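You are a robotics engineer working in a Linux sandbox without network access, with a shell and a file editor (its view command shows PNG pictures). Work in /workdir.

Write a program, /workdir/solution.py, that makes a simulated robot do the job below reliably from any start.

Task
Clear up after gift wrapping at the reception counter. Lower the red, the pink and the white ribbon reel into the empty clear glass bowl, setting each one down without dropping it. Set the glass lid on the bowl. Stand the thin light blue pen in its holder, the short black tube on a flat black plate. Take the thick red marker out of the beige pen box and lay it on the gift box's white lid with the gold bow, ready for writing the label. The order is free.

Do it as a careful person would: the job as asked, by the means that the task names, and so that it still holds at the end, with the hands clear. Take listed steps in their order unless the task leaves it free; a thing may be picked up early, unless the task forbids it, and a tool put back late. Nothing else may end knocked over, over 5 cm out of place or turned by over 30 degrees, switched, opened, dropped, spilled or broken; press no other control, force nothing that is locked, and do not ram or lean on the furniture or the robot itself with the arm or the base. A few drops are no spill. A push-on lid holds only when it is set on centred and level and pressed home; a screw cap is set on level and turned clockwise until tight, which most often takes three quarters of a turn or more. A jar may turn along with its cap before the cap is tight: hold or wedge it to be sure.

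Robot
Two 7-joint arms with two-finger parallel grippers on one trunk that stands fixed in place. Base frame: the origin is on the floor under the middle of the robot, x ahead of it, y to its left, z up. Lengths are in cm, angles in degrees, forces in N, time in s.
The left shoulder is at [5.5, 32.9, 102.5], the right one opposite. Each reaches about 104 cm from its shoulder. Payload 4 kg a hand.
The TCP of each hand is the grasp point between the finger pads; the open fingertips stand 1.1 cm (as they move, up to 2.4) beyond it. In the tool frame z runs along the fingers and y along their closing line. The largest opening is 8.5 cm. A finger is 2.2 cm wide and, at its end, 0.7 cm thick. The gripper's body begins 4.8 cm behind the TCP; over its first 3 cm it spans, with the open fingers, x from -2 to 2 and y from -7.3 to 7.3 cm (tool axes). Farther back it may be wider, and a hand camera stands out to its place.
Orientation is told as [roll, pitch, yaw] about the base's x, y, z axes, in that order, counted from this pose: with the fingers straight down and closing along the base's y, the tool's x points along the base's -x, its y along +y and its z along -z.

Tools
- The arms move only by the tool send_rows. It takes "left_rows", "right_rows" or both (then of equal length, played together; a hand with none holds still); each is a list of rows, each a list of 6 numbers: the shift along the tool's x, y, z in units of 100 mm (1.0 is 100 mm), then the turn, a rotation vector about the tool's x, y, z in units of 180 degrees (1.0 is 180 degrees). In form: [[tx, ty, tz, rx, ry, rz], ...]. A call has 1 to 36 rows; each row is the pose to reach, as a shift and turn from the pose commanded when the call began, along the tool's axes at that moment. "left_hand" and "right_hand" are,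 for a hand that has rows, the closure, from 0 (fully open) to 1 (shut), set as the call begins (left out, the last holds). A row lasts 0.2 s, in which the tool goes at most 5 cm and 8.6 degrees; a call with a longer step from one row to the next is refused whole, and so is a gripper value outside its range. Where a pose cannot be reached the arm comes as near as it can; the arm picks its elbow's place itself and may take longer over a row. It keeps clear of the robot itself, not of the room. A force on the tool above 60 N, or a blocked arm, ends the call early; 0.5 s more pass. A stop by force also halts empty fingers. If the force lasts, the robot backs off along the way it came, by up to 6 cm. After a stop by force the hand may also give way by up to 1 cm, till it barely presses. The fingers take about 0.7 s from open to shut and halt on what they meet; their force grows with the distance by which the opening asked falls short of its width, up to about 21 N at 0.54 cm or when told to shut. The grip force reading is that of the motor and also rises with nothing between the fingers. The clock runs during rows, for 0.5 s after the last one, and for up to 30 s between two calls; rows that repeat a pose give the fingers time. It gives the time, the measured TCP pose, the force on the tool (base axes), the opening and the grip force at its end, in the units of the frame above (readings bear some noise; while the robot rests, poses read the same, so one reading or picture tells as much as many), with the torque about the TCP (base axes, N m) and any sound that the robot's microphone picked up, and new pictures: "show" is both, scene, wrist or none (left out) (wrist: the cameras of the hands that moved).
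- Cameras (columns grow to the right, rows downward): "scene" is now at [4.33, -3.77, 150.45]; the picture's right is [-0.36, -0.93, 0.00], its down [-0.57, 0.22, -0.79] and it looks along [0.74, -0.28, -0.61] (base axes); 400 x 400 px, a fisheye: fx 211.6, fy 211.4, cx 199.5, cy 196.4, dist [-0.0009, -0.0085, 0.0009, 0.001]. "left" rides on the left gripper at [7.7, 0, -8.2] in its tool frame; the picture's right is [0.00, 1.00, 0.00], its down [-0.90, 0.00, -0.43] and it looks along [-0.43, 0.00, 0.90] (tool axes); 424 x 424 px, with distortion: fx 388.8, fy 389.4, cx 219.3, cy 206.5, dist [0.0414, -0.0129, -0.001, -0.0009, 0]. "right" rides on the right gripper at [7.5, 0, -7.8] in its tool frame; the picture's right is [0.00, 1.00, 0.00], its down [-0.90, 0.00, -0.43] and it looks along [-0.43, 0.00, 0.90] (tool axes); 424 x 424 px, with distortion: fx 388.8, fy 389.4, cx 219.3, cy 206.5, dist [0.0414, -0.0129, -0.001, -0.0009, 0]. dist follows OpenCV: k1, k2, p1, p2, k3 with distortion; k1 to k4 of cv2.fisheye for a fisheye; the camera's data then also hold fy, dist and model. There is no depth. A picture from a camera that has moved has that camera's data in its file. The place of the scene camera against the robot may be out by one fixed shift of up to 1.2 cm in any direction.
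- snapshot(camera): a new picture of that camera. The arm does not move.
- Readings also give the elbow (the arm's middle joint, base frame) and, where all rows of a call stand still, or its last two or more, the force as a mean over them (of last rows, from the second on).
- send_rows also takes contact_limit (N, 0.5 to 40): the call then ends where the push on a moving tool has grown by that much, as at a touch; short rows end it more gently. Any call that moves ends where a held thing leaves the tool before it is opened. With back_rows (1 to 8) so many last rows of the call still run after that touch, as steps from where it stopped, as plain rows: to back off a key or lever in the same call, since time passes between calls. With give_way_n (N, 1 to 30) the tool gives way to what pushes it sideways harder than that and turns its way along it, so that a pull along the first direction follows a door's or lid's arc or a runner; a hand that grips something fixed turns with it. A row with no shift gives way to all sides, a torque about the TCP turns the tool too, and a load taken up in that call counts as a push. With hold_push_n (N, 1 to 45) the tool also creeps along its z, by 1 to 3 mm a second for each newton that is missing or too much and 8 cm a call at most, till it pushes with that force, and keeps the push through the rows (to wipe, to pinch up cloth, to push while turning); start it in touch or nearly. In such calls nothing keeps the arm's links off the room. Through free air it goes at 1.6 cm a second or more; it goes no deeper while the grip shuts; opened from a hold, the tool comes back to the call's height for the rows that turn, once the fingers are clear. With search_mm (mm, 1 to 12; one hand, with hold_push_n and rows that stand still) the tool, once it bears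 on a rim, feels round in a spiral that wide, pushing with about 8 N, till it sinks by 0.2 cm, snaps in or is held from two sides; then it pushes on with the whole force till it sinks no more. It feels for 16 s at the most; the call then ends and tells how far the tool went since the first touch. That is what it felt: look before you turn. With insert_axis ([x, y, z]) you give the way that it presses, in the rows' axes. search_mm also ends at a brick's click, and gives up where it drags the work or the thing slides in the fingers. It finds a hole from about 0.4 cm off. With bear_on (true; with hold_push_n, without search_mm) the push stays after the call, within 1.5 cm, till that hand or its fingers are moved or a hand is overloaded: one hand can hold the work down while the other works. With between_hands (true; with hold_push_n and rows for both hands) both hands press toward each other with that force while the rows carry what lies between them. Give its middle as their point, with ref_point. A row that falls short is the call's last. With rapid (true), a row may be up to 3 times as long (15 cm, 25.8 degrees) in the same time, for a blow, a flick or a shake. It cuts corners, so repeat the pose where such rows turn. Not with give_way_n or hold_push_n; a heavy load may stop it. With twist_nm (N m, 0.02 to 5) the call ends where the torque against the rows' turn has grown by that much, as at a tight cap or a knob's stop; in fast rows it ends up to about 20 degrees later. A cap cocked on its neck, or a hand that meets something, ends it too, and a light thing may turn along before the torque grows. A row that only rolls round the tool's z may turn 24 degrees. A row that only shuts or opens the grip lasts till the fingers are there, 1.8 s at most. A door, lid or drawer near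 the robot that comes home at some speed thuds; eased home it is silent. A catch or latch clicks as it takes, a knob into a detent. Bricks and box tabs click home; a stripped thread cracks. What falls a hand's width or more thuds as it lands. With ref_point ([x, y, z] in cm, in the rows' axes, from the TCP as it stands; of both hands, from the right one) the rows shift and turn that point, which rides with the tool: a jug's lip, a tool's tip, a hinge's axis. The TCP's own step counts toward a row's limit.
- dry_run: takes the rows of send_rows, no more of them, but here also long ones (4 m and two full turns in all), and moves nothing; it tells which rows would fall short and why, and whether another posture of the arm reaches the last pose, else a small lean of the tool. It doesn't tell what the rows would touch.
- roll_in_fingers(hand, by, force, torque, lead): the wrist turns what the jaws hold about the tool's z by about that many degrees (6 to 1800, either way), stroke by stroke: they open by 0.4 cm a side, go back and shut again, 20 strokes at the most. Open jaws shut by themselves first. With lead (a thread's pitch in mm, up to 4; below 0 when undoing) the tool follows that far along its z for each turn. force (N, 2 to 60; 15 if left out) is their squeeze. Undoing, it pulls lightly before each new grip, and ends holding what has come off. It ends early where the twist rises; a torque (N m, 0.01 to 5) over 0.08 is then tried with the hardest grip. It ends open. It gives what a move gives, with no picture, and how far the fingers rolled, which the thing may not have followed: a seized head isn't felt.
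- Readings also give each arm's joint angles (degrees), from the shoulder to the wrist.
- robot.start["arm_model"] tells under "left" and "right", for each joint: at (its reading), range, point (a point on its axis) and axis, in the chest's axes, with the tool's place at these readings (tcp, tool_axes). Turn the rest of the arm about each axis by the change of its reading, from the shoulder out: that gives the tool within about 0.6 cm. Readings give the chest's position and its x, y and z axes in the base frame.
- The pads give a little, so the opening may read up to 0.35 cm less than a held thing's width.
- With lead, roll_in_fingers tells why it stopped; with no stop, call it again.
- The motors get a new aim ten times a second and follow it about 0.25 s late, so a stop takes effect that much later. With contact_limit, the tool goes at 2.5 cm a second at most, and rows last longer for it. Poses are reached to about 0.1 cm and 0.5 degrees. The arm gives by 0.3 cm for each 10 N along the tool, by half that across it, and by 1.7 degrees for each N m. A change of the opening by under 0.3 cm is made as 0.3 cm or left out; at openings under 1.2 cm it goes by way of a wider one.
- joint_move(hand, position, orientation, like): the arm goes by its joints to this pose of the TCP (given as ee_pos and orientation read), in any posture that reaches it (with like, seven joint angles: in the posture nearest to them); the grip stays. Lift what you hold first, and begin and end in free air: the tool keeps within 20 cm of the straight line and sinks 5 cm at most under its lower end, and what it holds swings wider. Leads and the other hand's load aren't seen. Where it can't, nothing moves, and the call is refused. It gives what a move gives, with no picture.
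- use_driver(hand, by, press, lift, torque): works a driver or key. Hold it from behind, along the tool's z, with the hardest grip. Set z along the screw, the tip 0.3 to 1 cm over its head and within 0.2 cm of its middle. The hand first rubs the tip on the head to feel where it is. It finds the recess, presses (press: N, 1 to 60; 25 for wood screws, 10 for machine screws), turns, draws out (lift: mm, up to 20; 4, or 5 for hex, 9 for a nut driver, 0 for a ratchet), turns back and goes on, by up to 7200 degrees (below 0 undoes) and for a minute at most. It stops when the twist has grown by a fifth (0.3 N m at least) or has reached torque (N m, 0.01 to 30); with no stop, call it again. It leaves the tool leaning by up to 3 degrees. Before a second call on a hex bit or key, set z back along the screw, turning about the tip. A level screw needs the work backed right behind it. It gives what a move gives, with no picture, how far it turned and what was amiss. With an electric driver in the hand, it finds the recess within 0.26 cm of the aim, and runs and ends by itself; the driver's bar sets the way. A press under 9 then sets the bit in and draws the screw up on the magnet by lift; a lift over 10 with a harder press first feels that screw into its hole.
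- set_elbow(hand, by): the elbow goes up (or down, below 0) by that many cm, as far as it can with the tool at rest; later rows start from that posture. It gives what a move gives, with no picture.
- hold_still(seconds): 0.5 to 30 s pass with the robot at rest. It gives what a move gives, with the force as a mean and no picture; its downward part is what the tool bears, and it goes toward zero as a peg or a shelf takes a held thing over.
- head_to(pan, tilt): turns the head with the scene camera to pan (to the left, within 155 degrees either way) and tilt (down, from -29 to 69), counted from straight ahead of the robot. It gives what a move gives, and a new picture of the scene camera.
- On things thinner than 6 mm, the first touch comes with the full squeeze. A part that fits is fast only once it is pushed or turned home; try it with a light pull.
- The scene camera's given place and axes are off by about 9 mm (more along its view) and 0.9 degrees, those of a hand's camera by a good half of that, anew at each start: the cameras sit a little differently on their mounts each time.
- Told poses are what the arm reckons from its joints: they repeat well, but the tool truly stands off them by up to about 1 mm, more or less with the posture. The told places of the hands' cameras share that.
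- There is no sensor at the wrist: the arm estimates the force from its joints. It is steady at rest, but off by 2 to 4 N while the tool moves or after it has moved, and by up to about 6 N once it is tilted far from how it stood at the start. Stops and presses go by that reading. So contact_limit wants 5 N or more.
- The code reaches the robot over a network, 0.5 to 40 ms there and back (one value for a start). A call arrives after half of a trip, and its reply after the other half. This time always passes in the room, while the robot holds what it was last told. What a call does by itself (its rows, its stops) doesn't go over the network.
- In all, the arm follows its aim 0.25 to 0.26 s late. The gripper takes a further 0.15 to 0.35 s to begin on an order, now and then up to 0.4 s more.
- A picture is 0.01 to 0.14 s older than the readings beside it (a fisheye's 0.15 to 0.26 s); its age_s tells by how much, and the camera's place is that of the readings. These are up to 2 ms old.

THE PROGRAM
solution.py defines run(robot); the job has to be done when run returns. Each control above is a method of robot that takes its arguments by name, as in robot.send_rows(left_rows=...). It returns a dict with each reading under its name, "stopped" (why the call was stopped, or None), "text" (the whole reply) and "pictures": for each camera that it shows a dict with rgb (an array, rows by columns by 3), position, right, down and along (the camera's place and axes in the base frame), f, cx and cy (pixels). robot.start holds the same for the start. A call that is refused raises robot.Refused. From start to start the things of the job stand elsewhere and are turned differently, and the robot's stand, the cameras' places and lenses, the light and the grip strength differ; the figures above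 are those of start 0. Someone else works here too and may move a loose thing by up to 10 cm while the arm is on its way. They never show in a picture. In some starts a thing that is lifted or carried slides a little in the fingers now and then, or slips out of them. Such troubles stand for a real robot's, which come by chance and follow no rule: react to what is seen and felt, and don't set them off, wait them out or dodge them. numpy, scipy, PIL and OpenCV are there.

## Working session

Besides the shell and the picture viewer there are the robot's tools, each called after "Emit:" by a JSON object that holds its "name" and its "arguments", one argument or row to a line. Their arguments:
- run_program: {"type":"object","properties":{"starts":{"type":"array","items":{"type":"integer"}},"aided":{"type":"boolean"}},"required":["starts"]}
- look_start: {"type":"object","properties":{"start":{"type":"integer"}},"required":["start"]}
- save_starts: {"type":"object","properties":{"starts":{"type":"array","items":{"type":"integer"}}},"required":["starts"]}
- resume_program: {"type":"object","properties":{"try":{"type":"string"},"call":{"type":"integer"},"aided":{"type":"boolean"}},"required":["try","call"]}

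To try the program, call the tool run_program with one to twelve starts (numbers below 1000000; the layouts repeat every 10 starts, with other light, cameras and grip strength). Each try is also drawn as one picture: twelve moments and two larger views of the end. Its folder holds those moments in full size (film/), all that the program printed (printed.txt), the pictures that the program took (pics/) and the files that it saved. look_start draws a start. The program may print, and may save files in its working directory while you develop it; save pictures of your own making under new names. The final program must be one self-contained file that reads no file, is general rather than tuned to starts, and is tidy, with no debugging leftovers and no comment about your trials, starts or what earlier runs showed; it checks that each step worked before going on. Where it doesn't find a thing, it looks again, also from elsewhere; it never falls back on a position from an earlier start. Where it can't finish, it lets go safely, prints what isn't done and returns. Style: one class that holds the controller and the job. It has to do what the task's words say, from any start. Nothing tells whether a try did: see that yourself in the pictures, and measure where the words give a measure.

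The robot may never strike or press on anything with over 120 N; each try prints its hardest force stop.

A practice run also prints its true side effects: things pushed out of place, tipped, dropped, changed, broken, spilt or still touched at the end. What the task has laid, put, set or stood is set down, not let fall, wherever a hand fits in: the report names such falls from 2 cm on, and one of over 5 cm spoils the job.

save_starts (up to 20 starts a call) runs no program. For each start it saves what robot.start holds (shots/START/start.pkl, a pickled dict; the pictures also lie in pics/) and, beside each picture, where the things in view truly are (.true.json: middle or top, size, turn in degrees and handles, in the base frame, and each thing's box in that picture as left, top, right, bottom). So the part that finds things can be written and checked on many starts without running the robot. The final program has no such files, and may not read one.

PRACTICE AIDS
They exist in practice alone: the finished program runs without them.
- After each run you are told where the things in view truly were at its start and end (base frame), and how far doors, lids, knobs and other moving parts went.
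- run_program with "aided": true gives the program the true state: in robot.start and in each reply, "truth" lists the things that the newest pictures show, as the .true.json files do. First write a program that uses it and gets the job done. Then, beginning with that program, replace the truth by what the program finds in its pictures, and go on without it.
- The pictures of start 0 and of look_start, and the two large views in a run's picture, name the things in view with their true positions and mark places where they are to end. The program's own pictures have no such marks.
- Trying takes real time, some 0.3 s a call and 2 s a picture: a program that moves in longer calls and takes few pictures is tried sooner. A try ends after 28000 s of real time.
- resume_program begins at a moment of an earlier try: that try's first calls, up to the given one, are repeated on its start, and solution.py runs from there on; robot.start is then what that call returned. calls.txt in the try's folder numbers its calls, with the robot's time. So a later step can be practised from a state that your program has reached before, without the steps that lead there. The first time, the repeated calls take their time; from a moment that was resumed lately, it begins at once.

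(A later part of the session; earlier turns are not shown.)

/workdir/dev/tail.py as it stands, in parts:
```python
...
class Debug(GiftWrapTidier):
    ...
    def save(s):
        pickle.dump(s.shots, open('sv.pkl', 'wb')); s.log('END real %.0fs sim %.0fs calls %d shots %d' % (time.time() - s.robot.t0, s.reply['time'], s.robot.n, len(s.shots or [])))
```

Emit:
{"name": "run_program", "arguments": {
  "starts": [110,111,112,113,114,115,116,117,118,119]
}}

```text
start 110: the program ran to its end; ended at 467 s after 195 calls; force stops 0; side effects: none; picture: runs/022_start110/film.png
truly, at the start (base frame, cm): ribbon spool middle [54.5, -13.0, 101.3], turned -90.0 degrees; crystal bowl middle [67.0, -11.6, 103.8], turned -90.0 degrees; ribbon spool middle [56.0, -22.0, 101.3], turned -90.0 degrees; ribbon spool middle [70.9, 23.8, 101.3], turned 5.0 degrees; crystal lid middle [73.0, 9.0, 105.0], turned -90.0 degrees; desk pen middle [58.0, -4.8, 100.5], turned 0.0 degrees; penstand top [73.3, -26.2, 101.2], turned -134.0 degrees; gift box lid middle [63.5, -46.4, 105.7], turned -85.0 degrees; appointment folder middle [79.0, 40.5, 110.2], turned -16.0 degrees; magazine middle [79.0, 42.5, 108.3], turned -24.0 degrees; style book middle [81.0, 45.7, 105.5], turned -18.0 degrees; style book middle [81.0, 46.1, 103.3], turned -23.0 degrees; style book middle [81.0, 46.5, 101.1], turned -28.0 degrees; ball timer top middle [59.0, -31.2, 105.8], turned to 0.0 degrees (shut 0.0, open 330.0); red ball timer middle [59.0, -31.2, 102.0], turned -90.0 degrees
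truly, at the end (base frame, cm): ribbon spool middle [69.9, -14.1, 101.8], turned -139.0 degrees; crystal bowl middle [67.0, -11.6, 103.8], turned -90.0 degrees; ribbon spool middle [65.8, -11.8, 101.8], turned 15.0 degrees; ribbon spool middle [67.0, -6.7, 101.8], turned 50.0 degrees; crystal lid middle [67.1, -11.7, 112.5], turned -100.0 degrees; desk pen middle [74.1, -25.8, 109.9], turned -104.0 degrees; penstand top [73.3, -26.2, 101.2], turned -134.0 degrees; marker pen middle [63.4, -46.2, 108.9], turned 60.0 degrees; gift box lid middle [63.3, -46.6, 105.7], turned -84.0 degrees; ball timer top middle [59.0, -31.2, 105.8], turned to 0.0 degrees (shut 0.0, open 330.0); red ball timer middle [59.0, -31.2, 102.0], turned -90.0 degrees; chocolate gift box middle [63.4, -46.5, 102.5], turned -84.0 degrees; magazine middle [78.0, 40.5, 109.0], turned -15.0 degrees; appointment folder middle [79.0, 40.5, 110.2], turned -16.0 degrees; marker pen middle [78.0, -34.8, 108.9], turned -90.0 degrees; magazine middle [79.0, 42.5, 108.3], turned -24.0 degrees
truly, parts that move: ball timer top turns from 0 (shut) to 330 (open) degrees: 0 at the start, 0 to 0 on the way, 0 at the end
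All done.

start 111: the program ran to its end; ended at 458 s after 193 calls; force stops 0; side effects: none; picture: runs/022_start111/film.png
truly, at the start (base frame, cm): ribbon spool middle [53.6, -12.5, 101.3], turned -133.0 degrees; crystal bowl middle [70.9, -11.1, 103.8], turned 169.0 degrees; ribbon spool middle [56.0, -22.0, 101.3], turned -90.0 degrees; ribbon spool middle [56.4, 10.9, 101.3], turned -21.0 degrees; crystal lid middle [73.0, 9.0, 105.0], turned -90.0 degrees; desk pen middle [58.0, -4.8, 100.5], turned 0.0 degrees; penstand top [71.0, -26.5, 101.2], turned -90.0 degrees; marker pen middle [75.5, -37.3, 108.6], turned -90.0 degrees; gift box lid middle [63.5, -46.4, 105.7], turned -85.0 degrees; ball timer top middle [59.0, -31.2, 105.8], turned to 0.0 degrees (shut 0.0, open 330.0); red ball timer middle [59.0, -31.2, 102.0], turned -90.0 degrees; magazine middle [78.0, 40.5, 109.0], turned -15.0 degrees; appointment folder middle [79.0, 40.5, 110.2], turned -16.0 degrees; magazine middle [79.0, 42.5, 108.3], turned -24.0 degrees; magazine middle [80.0, 44.5, 107.6], turned -15.0 degrees
truly, at the end (base frame, cm): ribbon spool middle [74.4, -12.3, 101.8], turned -60.0 degrees; crystal bowl middle [70.9, -11.1, 103.8], turned 169.0 degrees; ribbon spool middle [73.9, -7.0, 101.8], turned 40.0 degrees; ribbon spool middle [69.7, -11.0, 101.8], turned -36.0 degrees; crystal lid middle [70.9, -11.3, 112.5], turned -100.0 degrees; desk pen middle [70.9, -26.7, 110.0], turned -104.0 degrees; penstand top [71.0, -26.5, 101.2], turned -90.0 degrees; marker pen middle [63.1, -46.6, 108.9], turned 45.0 degrees; gift box lid middle [63.5, -46.4, 105.7], turned -85.0 degrees; ball timer top middle [59.0, -31.2, 105.8], turned to 0.0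 degrees (shut 0.0, open 330.0); red ball timer middle [59.0, -31.2, 102.0], turned -90.0 degrees; chocolate gift box middle [63.5, -46.4, 102.5], turned -85.0 degrees; magazine middle [78.0, 40.5, 109.0], turned -15.0 degrees; appointment folder middle [79.0, 40.5, 110.2], turned -16.0 degrees; marker pen middle [78.0, -34.8, 108.9], turned -90.0 degrees; magazine middle [79.0, 42.5, 108.3], turned -24.0 degrees
truly, parts that move: ball timer top turns from 0 (shut) to 330 (open) degrees: 0 at the start, 0 to 0 on the way, 0 at the end
All done.

start 112: the program ran to its end; ended at 445 s after 182 calls; force stops 0; side effects: none; picture: runs/022_start112/film.png
truly, at the start (base frame, cm): ribbon spool middle [57.7, -15.9, 101.3], turned 46.0 degrees; crystal bowl middle [72.0, -11.6, 103.8], turned -90.0 degrees; ribbon spool middle [61.0, -22.0, 101.3], turned -90.0 degrees; ribbon spool middle [60.1, 8.6, 101.3], turned -157.0 degrees; crystal lid middle [75.6, 9.6, 105.0], turned -173.0 degrees; desk pen middle [63.0, -4.8, 100.5], turned 0.0 degrees; penstand top [74.4, -26.2, 101.2], turned 71.0 degrees; gift box lid middle [68.5, -46.4, 105.7], turned -85.0 degrees; appointment folder middle [84.0, 40.5, 110.2], turned -16.0 degrees; magazine middle [84.0, 42.5, 108.3], turned -24.0 degrees; style book middle [86.0, 45.7, 105.5], turned -18.0 degrees; style book middle [86.0, 46.1, 103.3], turned -23.0 degrees; style book middle [86.0, 46.5, 101.1], turned -28.0 degrees; ball timer top middle [64.0, -31.2, 105.8], turned to 0.0 degrees (shut 0.0, open 330.0); red ball timer middle [64.0, -31.2, 102.0], turned -90.0 degrees
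truly, at the end (base frame, cm): ribbon spool middle [75.5, -12.9, 101.8], turned 66.0 degrees; crystal bowl middle [72.0, -11.6, 103.8], turned -90.0 degrees; ribbon spool middle [74.9, -7.6, 101.8], turned -10.0 degrees; ribbon spool middle [70.7, -11.7, 101.8], turned 173.0 degrees; crystal lid middle [72.0, -11.7, 112.5], turned 162.0 degrees; desk pen middle [74.3, -26.0, 110.0], turned -120.0 degrees; penstand top [74.4, -26.2, 101.2], turned 71.0 degrees; marker pen middle [68.4, -46.2, 108.9], turned 60.0 degrees; gift box lid middle [68.3, -46.6, 105.7], turned -84.0 degrees; ball timer top middle [64.0, -31.2, 105.8], turned to 0.0 degrees (shut 0.0, open 330.0); red ball timer middle [64.0, -31.2, 102.0], turned -90.0 degrees; chocolate gift box middle [68.4, -46.5, 102.5], turned -84.0 degrees
truly, parts that move: ball timer top turns from 0 (shut) to 330 (open) degrees: 0 at the start, 0 to 0 on the way, 0 at the end
All done.

start 113: the program ran to its end; ended at 434 s after 184 calls; force stops 0; side effects: none; picture: runs/022_start113/film.png
truly, at the start (base frame, cm): ribbon spool middle [59.5, -13.0, 101.3], turned -90.0 degrees; crystal bowl middle [72.0, -11.6, 103.8], turned -90.0 degrees; ribbon spool middle [61.0, -22.0, 101.3], turned -90.0 degrees; ribbon spool middle [58.5, -3.9, 101.3], turned -14.0 degrees; crystal lid middle [80.3, 10.2, 105.0], turned 167.0 degrees; desk pen middle [63.0, -4.8, 100.5], turned 0.0 degrees; penstand top [76.0, -26.5, 101.2], turned -90.0 degrees; marker pen middle [80.5, -37.3, 108.6], turned -90.0 degrees; gift box lid middle [68.5, -46.4, 105.7], turned -85.0 degrees; ball timer top middle [64.0, -31.2, 105.8], turned to 0.0 degrees (shut 0.0, open 330.0); red ball timer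 middle [64.0, -31.2, 102.0], turned -90.0 degrees
truly, at the end (base frame, cm): ribbon spool middle [75.6, -12.9, 101.8], turned -105.0 degrees; crystal bowl middle [72.0, -11.6, 103.8], turned -90.0 degrees; ribbon spool middle [75.1, -7.6, 101.8], turned -4.0 degrees; ribbon spool middle [70.9, -11.6, 101.8], turned -14.0 degrees; crystal lid middle [72.0, -11.6, 112.5], turned 152.0 degrees; desk pen middle [76.1, -26.6, 110.0], turned -150.0 degrees; penstand top [76.0, -26.5, 101.2], turned -90.0 degrees; marker pen middle [68.4, -46.4, 108.9], turned 45.0 degrees; gift box lid middle [68.5, -46.4, 105.7], turned -85.0 degrees; ball timer top middle [64.0, -31.2, 105.8], turned to 0.0 degrees (shut 0.0, open 330.0); red ball timer middle [64.0, -31.2, 102.0], turned -90.0 degrees; chocolate gift box middle [68.5, -46.4, 102.5], turned -85.0 degrees
truly, parts that move: ball timer top turns from 0 (shut) to 330 (open) degrees: 0 at the start, 0 to 0 on the way, 0 at the end
All done.

start 114: the program ran to its end; ended at 482 s after 201 calls; force stops 0; side effects: none; picture: runs/022_start114/film.png
truly, at the start (base frame, cm): ribbon spool middle [58.0, -10.4, 101.3], turned 4.0 degrees; crystal bowl middle [75.7, -12.0, 103.8], turned -177.0 degrees; ribbon spool middle [62.9, -21.1, 101.3], turned -28.0 degrees; ribbon spool middle [86.6, 22.2, 101.3], turned 156.0 degrees; crystal lid middle [78.0, 9.0, 105.0], turned -90.0 degrees; desk pen middle [63.0, -4.8, 100.5], turned 0.0 degrees; penstand top [78.6, -26.5, 101.2], turned 102.0 degrees; gift box lid middle [68.5, -46.4, 105.7], turned -85.0 degrees; ball timer top middle [64.0, -31.2, 105.8], turned to 0.0 degrees (shut 0.0, open 330.0); red ball timer middle [64.0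, -31.2, 102.0], turned -90.0 degrees
truly, at the end (base frame, cm): ribbon spool middle [76.8, -11.9, 101.8], turned 4.0 degrees; crystal bowl middle [75.7, -12.0, 103.8], turned -177.0 degrees; ribbon spool middle [78.6, -7.6, 101.8], turned 72.0 degrees; ribbon spool middle [79.9, -14.8, 101.8], turned 62.0 degrees; crystal lid middle [75.7, -12.0, 112.5], turned -105.0 degrees; desk pen middle [78.8, -26.3, 110.0], turned -147.0 degrees; penstand top [78.7, -26.4, 101.2], turned 102.0 degrees; marker pen middle [68.5, -46.2, 108.9], turned 45.0 degrees; gift box lid middle [68.5, -46.4, 105.7], turned -85.0 degrees; ball timer top middle [64.0, -31.2, 105.8], turned to 0.0 degrees (shut 0.0, open 330.0); red ball timer middle [64.0, -31.2, 102.0], turned -90.0 degrees; chocolate gift box middle [68.5, -46.4, 102.5], turned -85.0 degrees
truly, parts that move: ball timer top turns from 0 (shut) to 330 (open) degrees: 0 at the start, 0 to 0 on the way, 0 at the end
All done.

start 115: the program ran to its end; ended at 540 s after 216 calls; force stops 0; side effects: none; picture: runs/022_start115/film.png
truly, at the start (base frame, cm): ribbon spool middle [53.4, -9.0, 101.3], turned -172.0 degrees; crystal bowl middle [67.0, -11.6, 103.8], turned -90.0 degrees; ribbon spool middle [68.5, -24.5, 101.3], turned -1.0 degrees; ribbon spool middle [73.8, 21.5, 101.3], turned 67.0 degrees; crystal lid middle [73.0, 9.0, 105.0], turned -90.0 degrees; desk pen middle [58.0, -4.8, 100.5], turned 0.0 degrees; penstand top [75.7, -27.0, 101.2], turned 18.0 degrees; marker pen middle [75.5, -37.3, 108.6], turned -90.0 degrees; gift box lid middle [63.5, -46.4, 105.7], turned -85.0 degrees; ball timer top middle [59.0, -31.2, 105.8], turned to 0.0 degrees (shut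 0.0, open 330.0); red ball timer middle [59.0, -31.2, 102.0], turned -90.0 degrees; appointment folder middle [79.0, 40.5, 110.2], turned -16.0 degrees; magazine middle [79.0, 42.5, 108.3], turned -24.0 degrees
truly, at the end (base frame, cm): ribbon spool middle [69.9, -14.1, 101.8], turned 143.0 degrees; crystal bowl middle [67.0, -11.6, 103.8], turned -90.0 degrees; ribbon spool middle [65.8, -11.7, 101.8], turned -50.0 degrees; ribbon spool middle [68.9, -8.4, 101.8], turned -24.0 degrees; crystal lid middle [66.8, -11.8, 112.5], turned -100.0 degrees; desk pen middle [76.5, -27.0, 109.9], turned -150.0 degrees; penstand top [75.6, -27.0, 101.2], turned 18.0 degrees; marker pen middle [63.3, -46.3, 108.9], turned 61.0 degrees; gift box lid middle [63.2, -46.7, 105.7], turned -84.0 degrees; ball timer top middle [59.0, -31.2, 105.8], turned to 0.0 degrees (shut 0.0, open 330.0); red ball timer middle [59.0, -31.2, 102.0], turned -90.0 degrees; chocolate gift box middle [63.3, -46.6, 102.5], turned -84.0 degrees; magazine middle [78.0, 40.5, 109.0], turned -15.0 degrees; appointment folder middle [79.0, 40.5, 110.2], turned -16.0 degrees; marker pen middle [78.0, -34.8, 108.9], turned -90.0 degrees; magazine middle [79.0, 42.5, 108.3], turned -24.0 degrees
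truly, parts that move: ball timer top turns from 0 (shut) to 330 (open) degrees: 0 at the start, 0 to 0 on the way, 0 at the end
All done.

start 116: the program ran to its end; ended at 462 s after 183 calls; force stops 0; side effects: none; picture: runs/022_start116/film.png
truly, at the start (base frame, cm): ribbon spool middle [52.7, -15.2, 101.3], turned 74.0 degrees; crystal bowl middle [67.0, -11.6, 103.8], turned -90.0 degrees; ribbon spool middle [56.0, -22.0, 101.3], turned -90.0 degrees; ribbon spool middle [53.0, -6.6, 101.3], turned 14.0 degrees; crystal lid middle [73.0, 9.0, 105.0], turned -90.0 degrees; desk pen middle [58.0, -4.8, 100.5], turned 0.0 degrees; penstand top [76.8, -26.4, 101.2], turned 105.0 degrees; marker pen middle [75.5, -37.3, 108.6], turned -90.0 degrees; gift box lid middle [63.5, -46.4, 105.7], turned -85.0 degrees; appointment folder middle [79.0, 40.5, 110.2], turned -16.0 degrees; style book middle [81.0, 45.7, 105.5], turned -18.0 degrees; style book middle [81.0, 46.1, 103.3], turned -23.0 degrees; style book middle [81.0, 46.5, 101.1], turned -28.0 degrees; ball timer top middle [59.0, -31.2, 105.8], turned to 0.0 degrees (shut 0.0, open 330.0); red ball timer middle [59.0, -31.2, 102.0], turned -90.0 degrees
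truly, at the end (base frame, cm): ribbon spool middle [70.6, -11.6, 101.8], turned 75.0 degrees; crystal bowl middle [67.0, -11.6, 103.8], turned -90.0 degrees; ribbon spool middle [65.6, -11.6, 101.8], turned 15.0 degrees; ribbon spool middle [66.9, -6.5, 101.8], turned 104.0 degrees; crystal lid middle [66.9, -11.7, 112.5], turned -100.0 degrees; desk pen middle [76.8, -26.5, 110.0], turned -151.0 degrees; penstand top [76.8, -26.4, 101.2], turned 105.0 degrees; marker pen middle [63.1, -46.0, 108.9], turned 135.0 degrees; gift box lid middle [63.5, -46.4, 105.7], turned -85.0 degrees; ball timer top middle [59.0, -31.2, 105.8], turned to 0.0 degrees (shut 0.0, open 330.0); red ball timer middle [59.0, -31.2, 102.0], turned -90.0 degrees; chocolate gift box middle [63.5, -46.4, 102.5], turned -85.0 degrees; magazine middle [78.0, 40.5, 109.0], turned -15.0 degrees; appointment folder middle [79.0, 40.5, 110.2], turned -16.0 degrees; marker pen middle [78.0, -34.8, 108.9], turned -90.0 degrees; magazine middle [79.0, 42.5, 108.3], turned -24.0 degrees
truly, parts that move: ball timer top turns from 0 (shut) to 330 (open) degrees: 0 at the start, 0 to 0 on the way, 0 at the end
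All done.

start 117: the program ran to its end; ended at 442 s after 184 calls; force stops 0; side effects: none; picture: runs/022_start117/film.png
truly, at the start (base frame, cm): ribbon spool middle [54.5, -18.0, 101.3], turned -90.0 degrees; crystal bowl middle [67.0, -16.6, 103.8], turned -90.0 degrees; ribbon spool middle [56.0, -27.0, 101.3], turned -90.0 degrees; ribbon spool middle [60.9, 21.0, 101.3], turned -34.0 degrees; crystal lid middle [73.0, 4.0, 105.0], turned -90.0 degrees; desk pen middle [58.0, -9.8, 100.5], turned 0.0 degrees; penstand top [73.8, -31.0, 101.2], turned 129.0 degrees; marker pen middle [75.5, -42.3, 108.6], turned -90.0 degrees; gift box lid middle [63.5, -51.4, 105.7], turned -85.0 degrees; ball timer top middle [59.0, -36.2, 105.8], turned to 0.0 degrees (shut 0.0, open 330.0); red ball timer middle [59.0, -36.2, 102.0], turned -90.0 degrees; magazine middle [78.0, 35.5, 109.0], turned -15.0 degrees; appointment folder middle [79.0, 35.5, 110.2], turned -16.0 degrees; magazine middle [79.0, 37.5, 108.3], turned -24.0 degrees; magazine middle [80.0, 39.5, 107.6], turned -15.0 degrees; magazine middle [81.0, 41.5, 106.9], turned -24.0 degrees
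truly, at the end (base frame, cm): ribbon spool middle [67.4, -17.7, 101.8], turned -125.0 degrees; crystal bowl middle [67.0, -16.6, 103.8], turned -90.0 degrees; ribbon spool middle [66.9, -11.7, 101.8], turned 20.0 degrees; ribbon spool middle [71.9, -16.7, 101.8], turned -53.0 degrees; crystal lid middle [66.8, -16.7, 112.5], turned -95.0 degrees; desk pen middle [73.8, -30.9, 110.0], turned -150.0 degrees; penstand top [73.8, -31.0, 101.2], turned 129.0 degrees; marker pen middle [63.2, -51.5, 108.9], turned 135.0 degrees; gift box lid middle [63.5, -51.4, 105.7], turned -85.0 degrees; ball timer top middle [59.0, -36.2, 105.8], turned to 0.0 degrees (shut 0.0, open 330.0); red ball timer middle [59.0, -36.2, 102.0], turned -90.0 degrees; chocolate gift box middle [63.5, -51.4, 102.5], turned -85.0 degrees; marker pen middle [78.0, -39.8, 108.9], turned -90.0 degrees; magazine middle [78.0, 35.5, 109.0], turned -15.0 degrees; appointment folder middle [79.0, 35.5, 110.2], turned -16.0 degrees; magazine middle [79.0, 37.5, 108.3], turned -24.0 degrees
truly, parts that move: ball timer top turns from 0 (shut) to 330 (open) degrees: 0 at the start, 0 to 0 on the way, 0 at the end
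All done.

start 118: the program ran to its end; ended at 570 s after 229 calls; force stops 0; side effects: none; picture: runs/022_start118/film.png
truly, at the start (base frame, cm): ribbon spool middle [59.5, -13.0, 101.3], turned -90.0 degrees; crystal bowl middle [72.0, -11.6, 103.8], turned -90.0 degrees; ribbon spool middle [61.0, -22.0, 101.3], turned -90.0 degrees; ribbon spool middle [71.5, 24.8, 101.3], turned -152.0 degrees; crystal lid middle [78.0, 9.0, 105.0], turned -90.0 degrees; desk pen middle [63.0, -4.8, 100.5], turned 0.0 degrees; penstand top [81.6, -26.2, 101.2], turned 134.0 degrees; gift box lid middle [68.5, -46.4, 105.7], turned -85.0 degrees; ball timer top middle [64.0, -31.2, 105.8], turned to 0.0 degrees (shut 0.0, open 330.0); red ball timer middle [64.0, -31.2, 102.0], turned -90.0 degrees
truly, at the end (base frame, cm): ribbon spool middle [75.5, -12.9, 101.8], turned -105.0 degrees; crystal bowl middle [72.0, -11.6, 103.8], turned -90.0 degrees; ribbon spool middle [74.9, -7.7, 101.8], turned -5.0 degrees; ribbon spool middle [70.7, -11.7, 101.8], turned 162.0 degrees; crystal lid middle [71.7, -11.6, 112.5], turned -105.0 degrees; desk pen middle [81.9, -25.4, 109.9], turned -13.0 degrees; penstand top [81.7, -26.3, 101.2], turned 135.0 degrees; marker pen middle [67.9, -46.0, 108.9], turned 30.0 degrees; gift box lid middle [68.6, -46.2, 105.7], turned -86.0 degrees; ball timer top middle [64.0, -31.2, 105.8], turned to 0.0 degrees (shut 0.0, open 330.0); red ball timer middle [64.0, -31.2, 102.0], turned -90.0 degrees; chocolate gift box middle [68.5, -46.3, 102.5], turned -85.0 degrees
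truly, parts that move: ball timer top turns from 0 (shut) to 330 (open) degrees: 0 at the start, 0 to 0 on the way, 0 at the end
All done.

start 119: the program ran to its end; ended at 477 s after 196 calls; force stops 0; side effects: none; picture: runs/022_start119/film.png
truly, at the start (base frame, cm): ribbon spool middle [53.1, -9.1, 101.3], turned 111.0 degrees; crystal bowl middle [70.6, -10.7, 103.8], turned -93.0 degrees; ribbon spool middle [56.9, -20.0, 101.3], turned 45.0 degrees; ribbon spool middle [76.8, 22.7, 101.3], turned -153.0 degrees; crystal lid middle [73.0, 9.0, 105.0], turned -90.0 degrees; desk pen middle [58.0, -4.8, 100.5], turned 0.0 degrees; penstand top [71.0, -26.5, 101.2], turned -90.0 degrees; marker pen middle [75.5, -37.3, 108.6], turned -90.0 degrees; gift box lid middle [63.5, -46.4, 105.7], turned -85.0 degrees; ball timer top middle [59.0, -31.2, 105.8], turned to 0.0 degrees (shut 0.0, open 330.0); red ball timer middle [59.0, -31.2, 102.0], turned -90.0 degrees; magazine middle [78.0, 40.5, 109.0], turned -15.0 degrees; appointment folder middle [79.0, 40.5, 110.2], turned -16.0 degrees; magazine middle [79.0, 42.5, 108.3], turned -24.0 degrees; magazine middle [80.0, 44.5, 107.6], turned -15.0 degrees
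truly, at the end (base frame, cm): ribbon spool middle [74.2, -11.9, 101.8], turned 96.0 degrees; crystal bowl middle [70.6, -10.7, 103.8], turned -93.0 degrees; ribbon spool middle [73.7, -6.6, 101.8], turned 156.0 degrees; ribbon spool middle [69.5, -10.8, 101.8], turned -174.0 degrees; crystal lid middle [70.5, -10.8, 112.5], turned -100.0 degrees; desk pen middle [71.5, -27.2, 109.9], turned -103.0 degrees; penstand top [71.0, -26.5, 101.2], turned -90.0 degrees; marker pen middle [63.7, -46.3, 108.9], turned 60.0 degrees; gift box lid middle [63.3, -46.6, 105.7], turned -84.0 degrees; ball timer top middle [59.0, -31.2, 105.8], turned to 0.0 degrees (shut 0.0, open 330.0); red ball timer middle [59.0, -31.2, 102.0], turned -90.0 degrees; chocolate gift box middle [63.4, -46.5, 102.5], turned -84.0 degrees; magazine middle [78.0, 40.5, 109.0], turned -15.0 degrees; appointment folder middle [79.0, 40.5, 110.2], turned -16.0 degrees; marker pen middle [78.0, -34.8, 108.9], turned -90.0 degrees; magazine middle [79.0, 42.5, 108.3], turned -24.0 degrees
truly, parts that move: ball timer top turns from 0 (shut) to 330 (open) degrees: 0 at the start, 0 to 0 on the way, 0 at the end
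All done.
```

```bash
cd /workdir && cmp solution.py dev/solution_v19.py && cmp solution.py runs/022_start110/solution.py && echo "solution.py is the tested build"; python3 - <<'EOF'
from PIL import Image, ImageDraw
import glob
W=Image.new('RGB',(300*5,300*6))
for i,s in enumerate(range(110,120)):
    fs=sorted(glob.glob(f'runs/022_start{s}/pics/*_right.png'))
    for r,f in enumerate((fs[-5],fs[-3],fs[-1])):
        im=Image.open(f).convert('RGB').point(lambda v:int(255*(v/255)**0.7)).resize((300,300))
        ImageDraw.Draw(im).text((4,4),f'{s} {f[-13:-4]}',fill=(255,255,0))
        W.paste(im,(300*(i%5),300*(3*(i//5)+r)))
W.save('pics/m.png')
EOF
```

```text
solution.py is the tested build
```

View /workdir/pics/m.png

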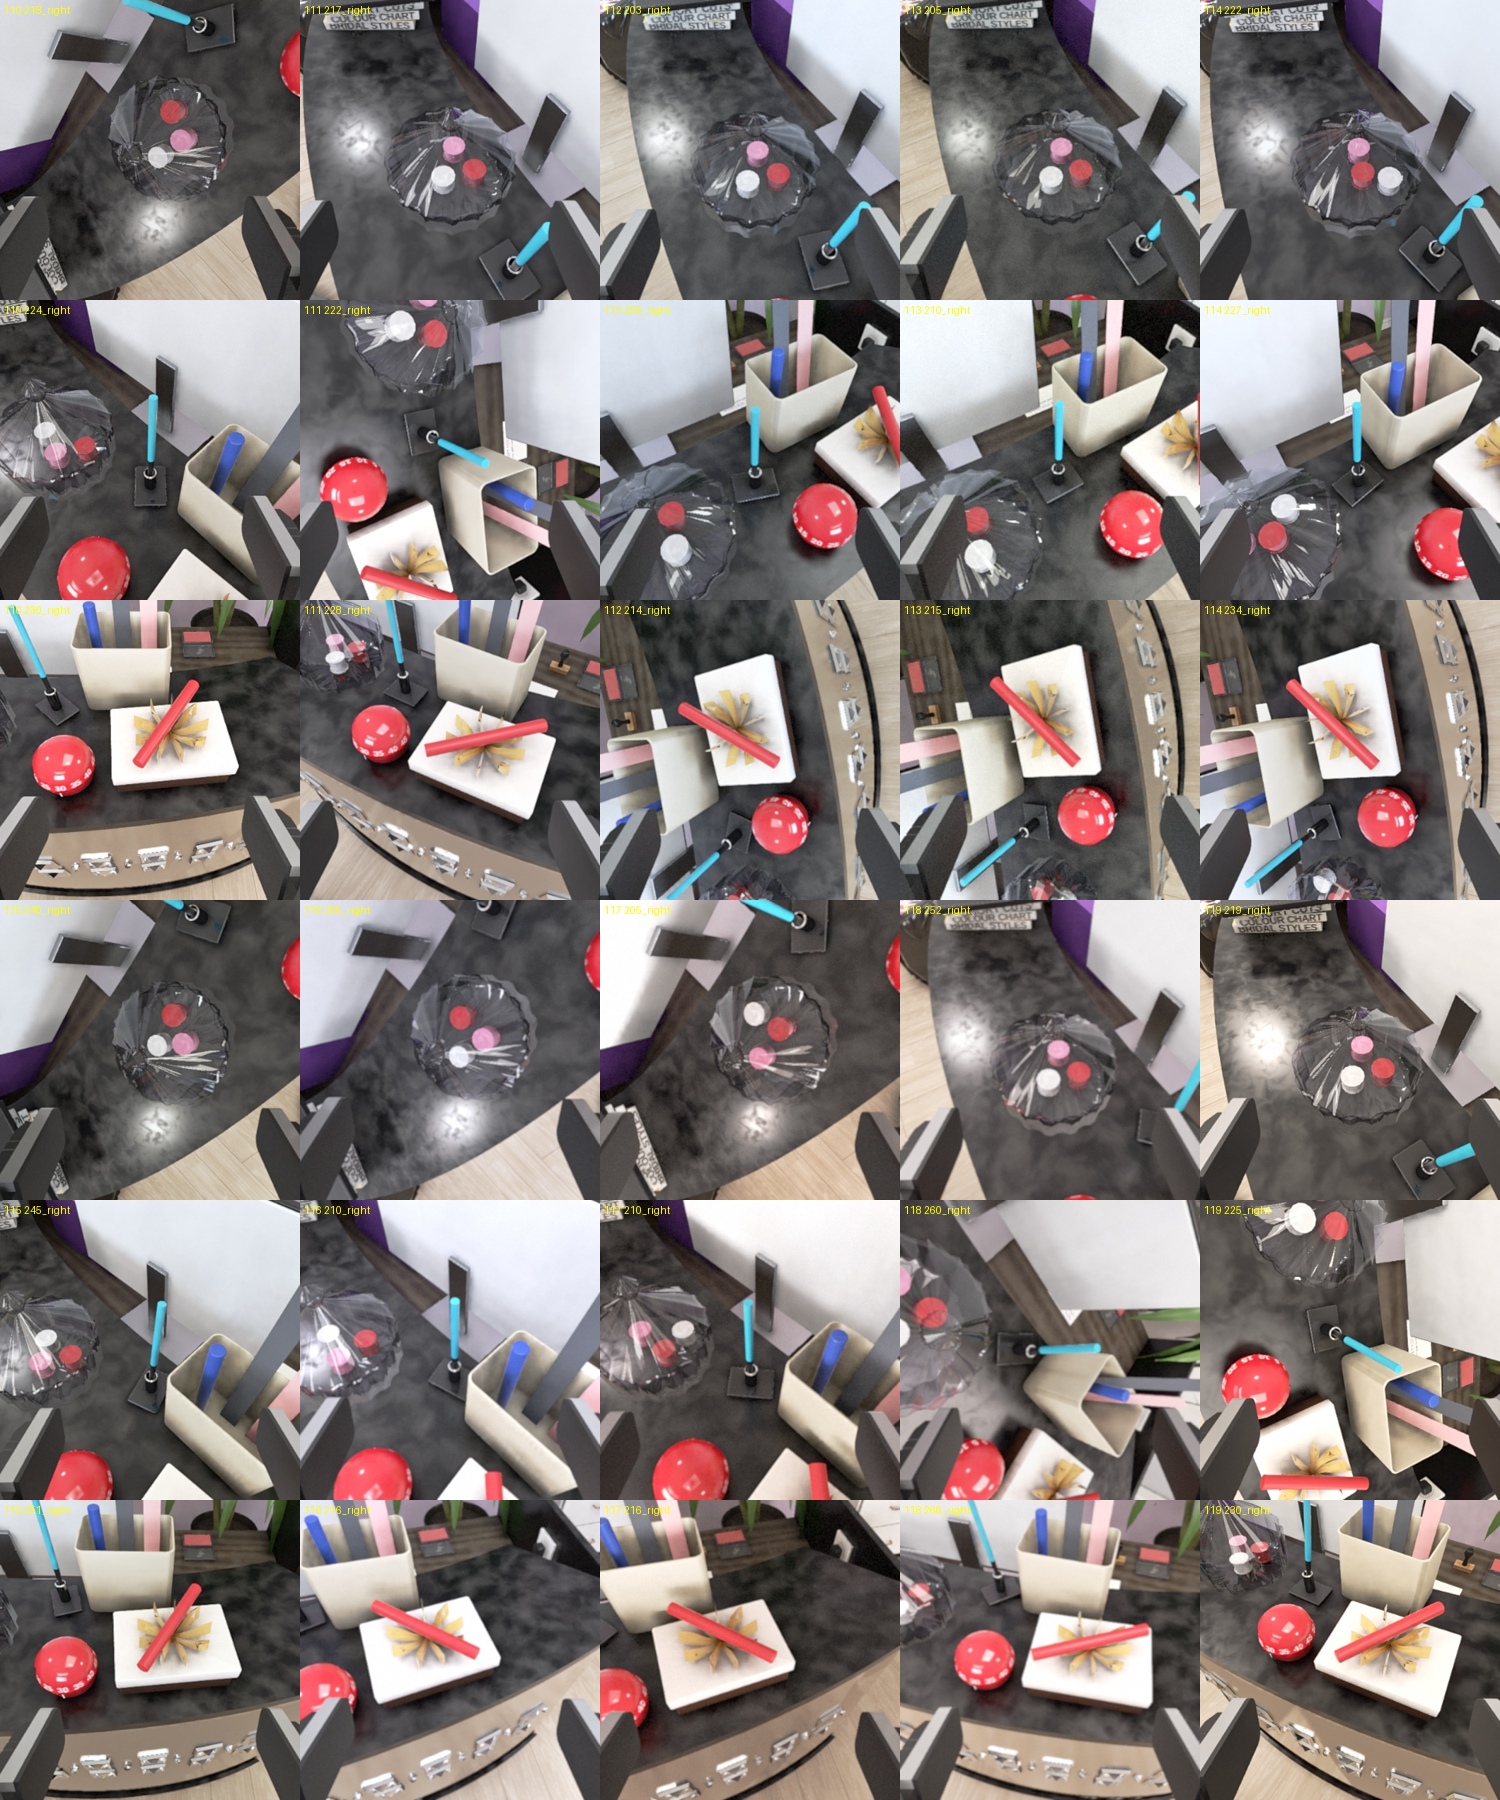

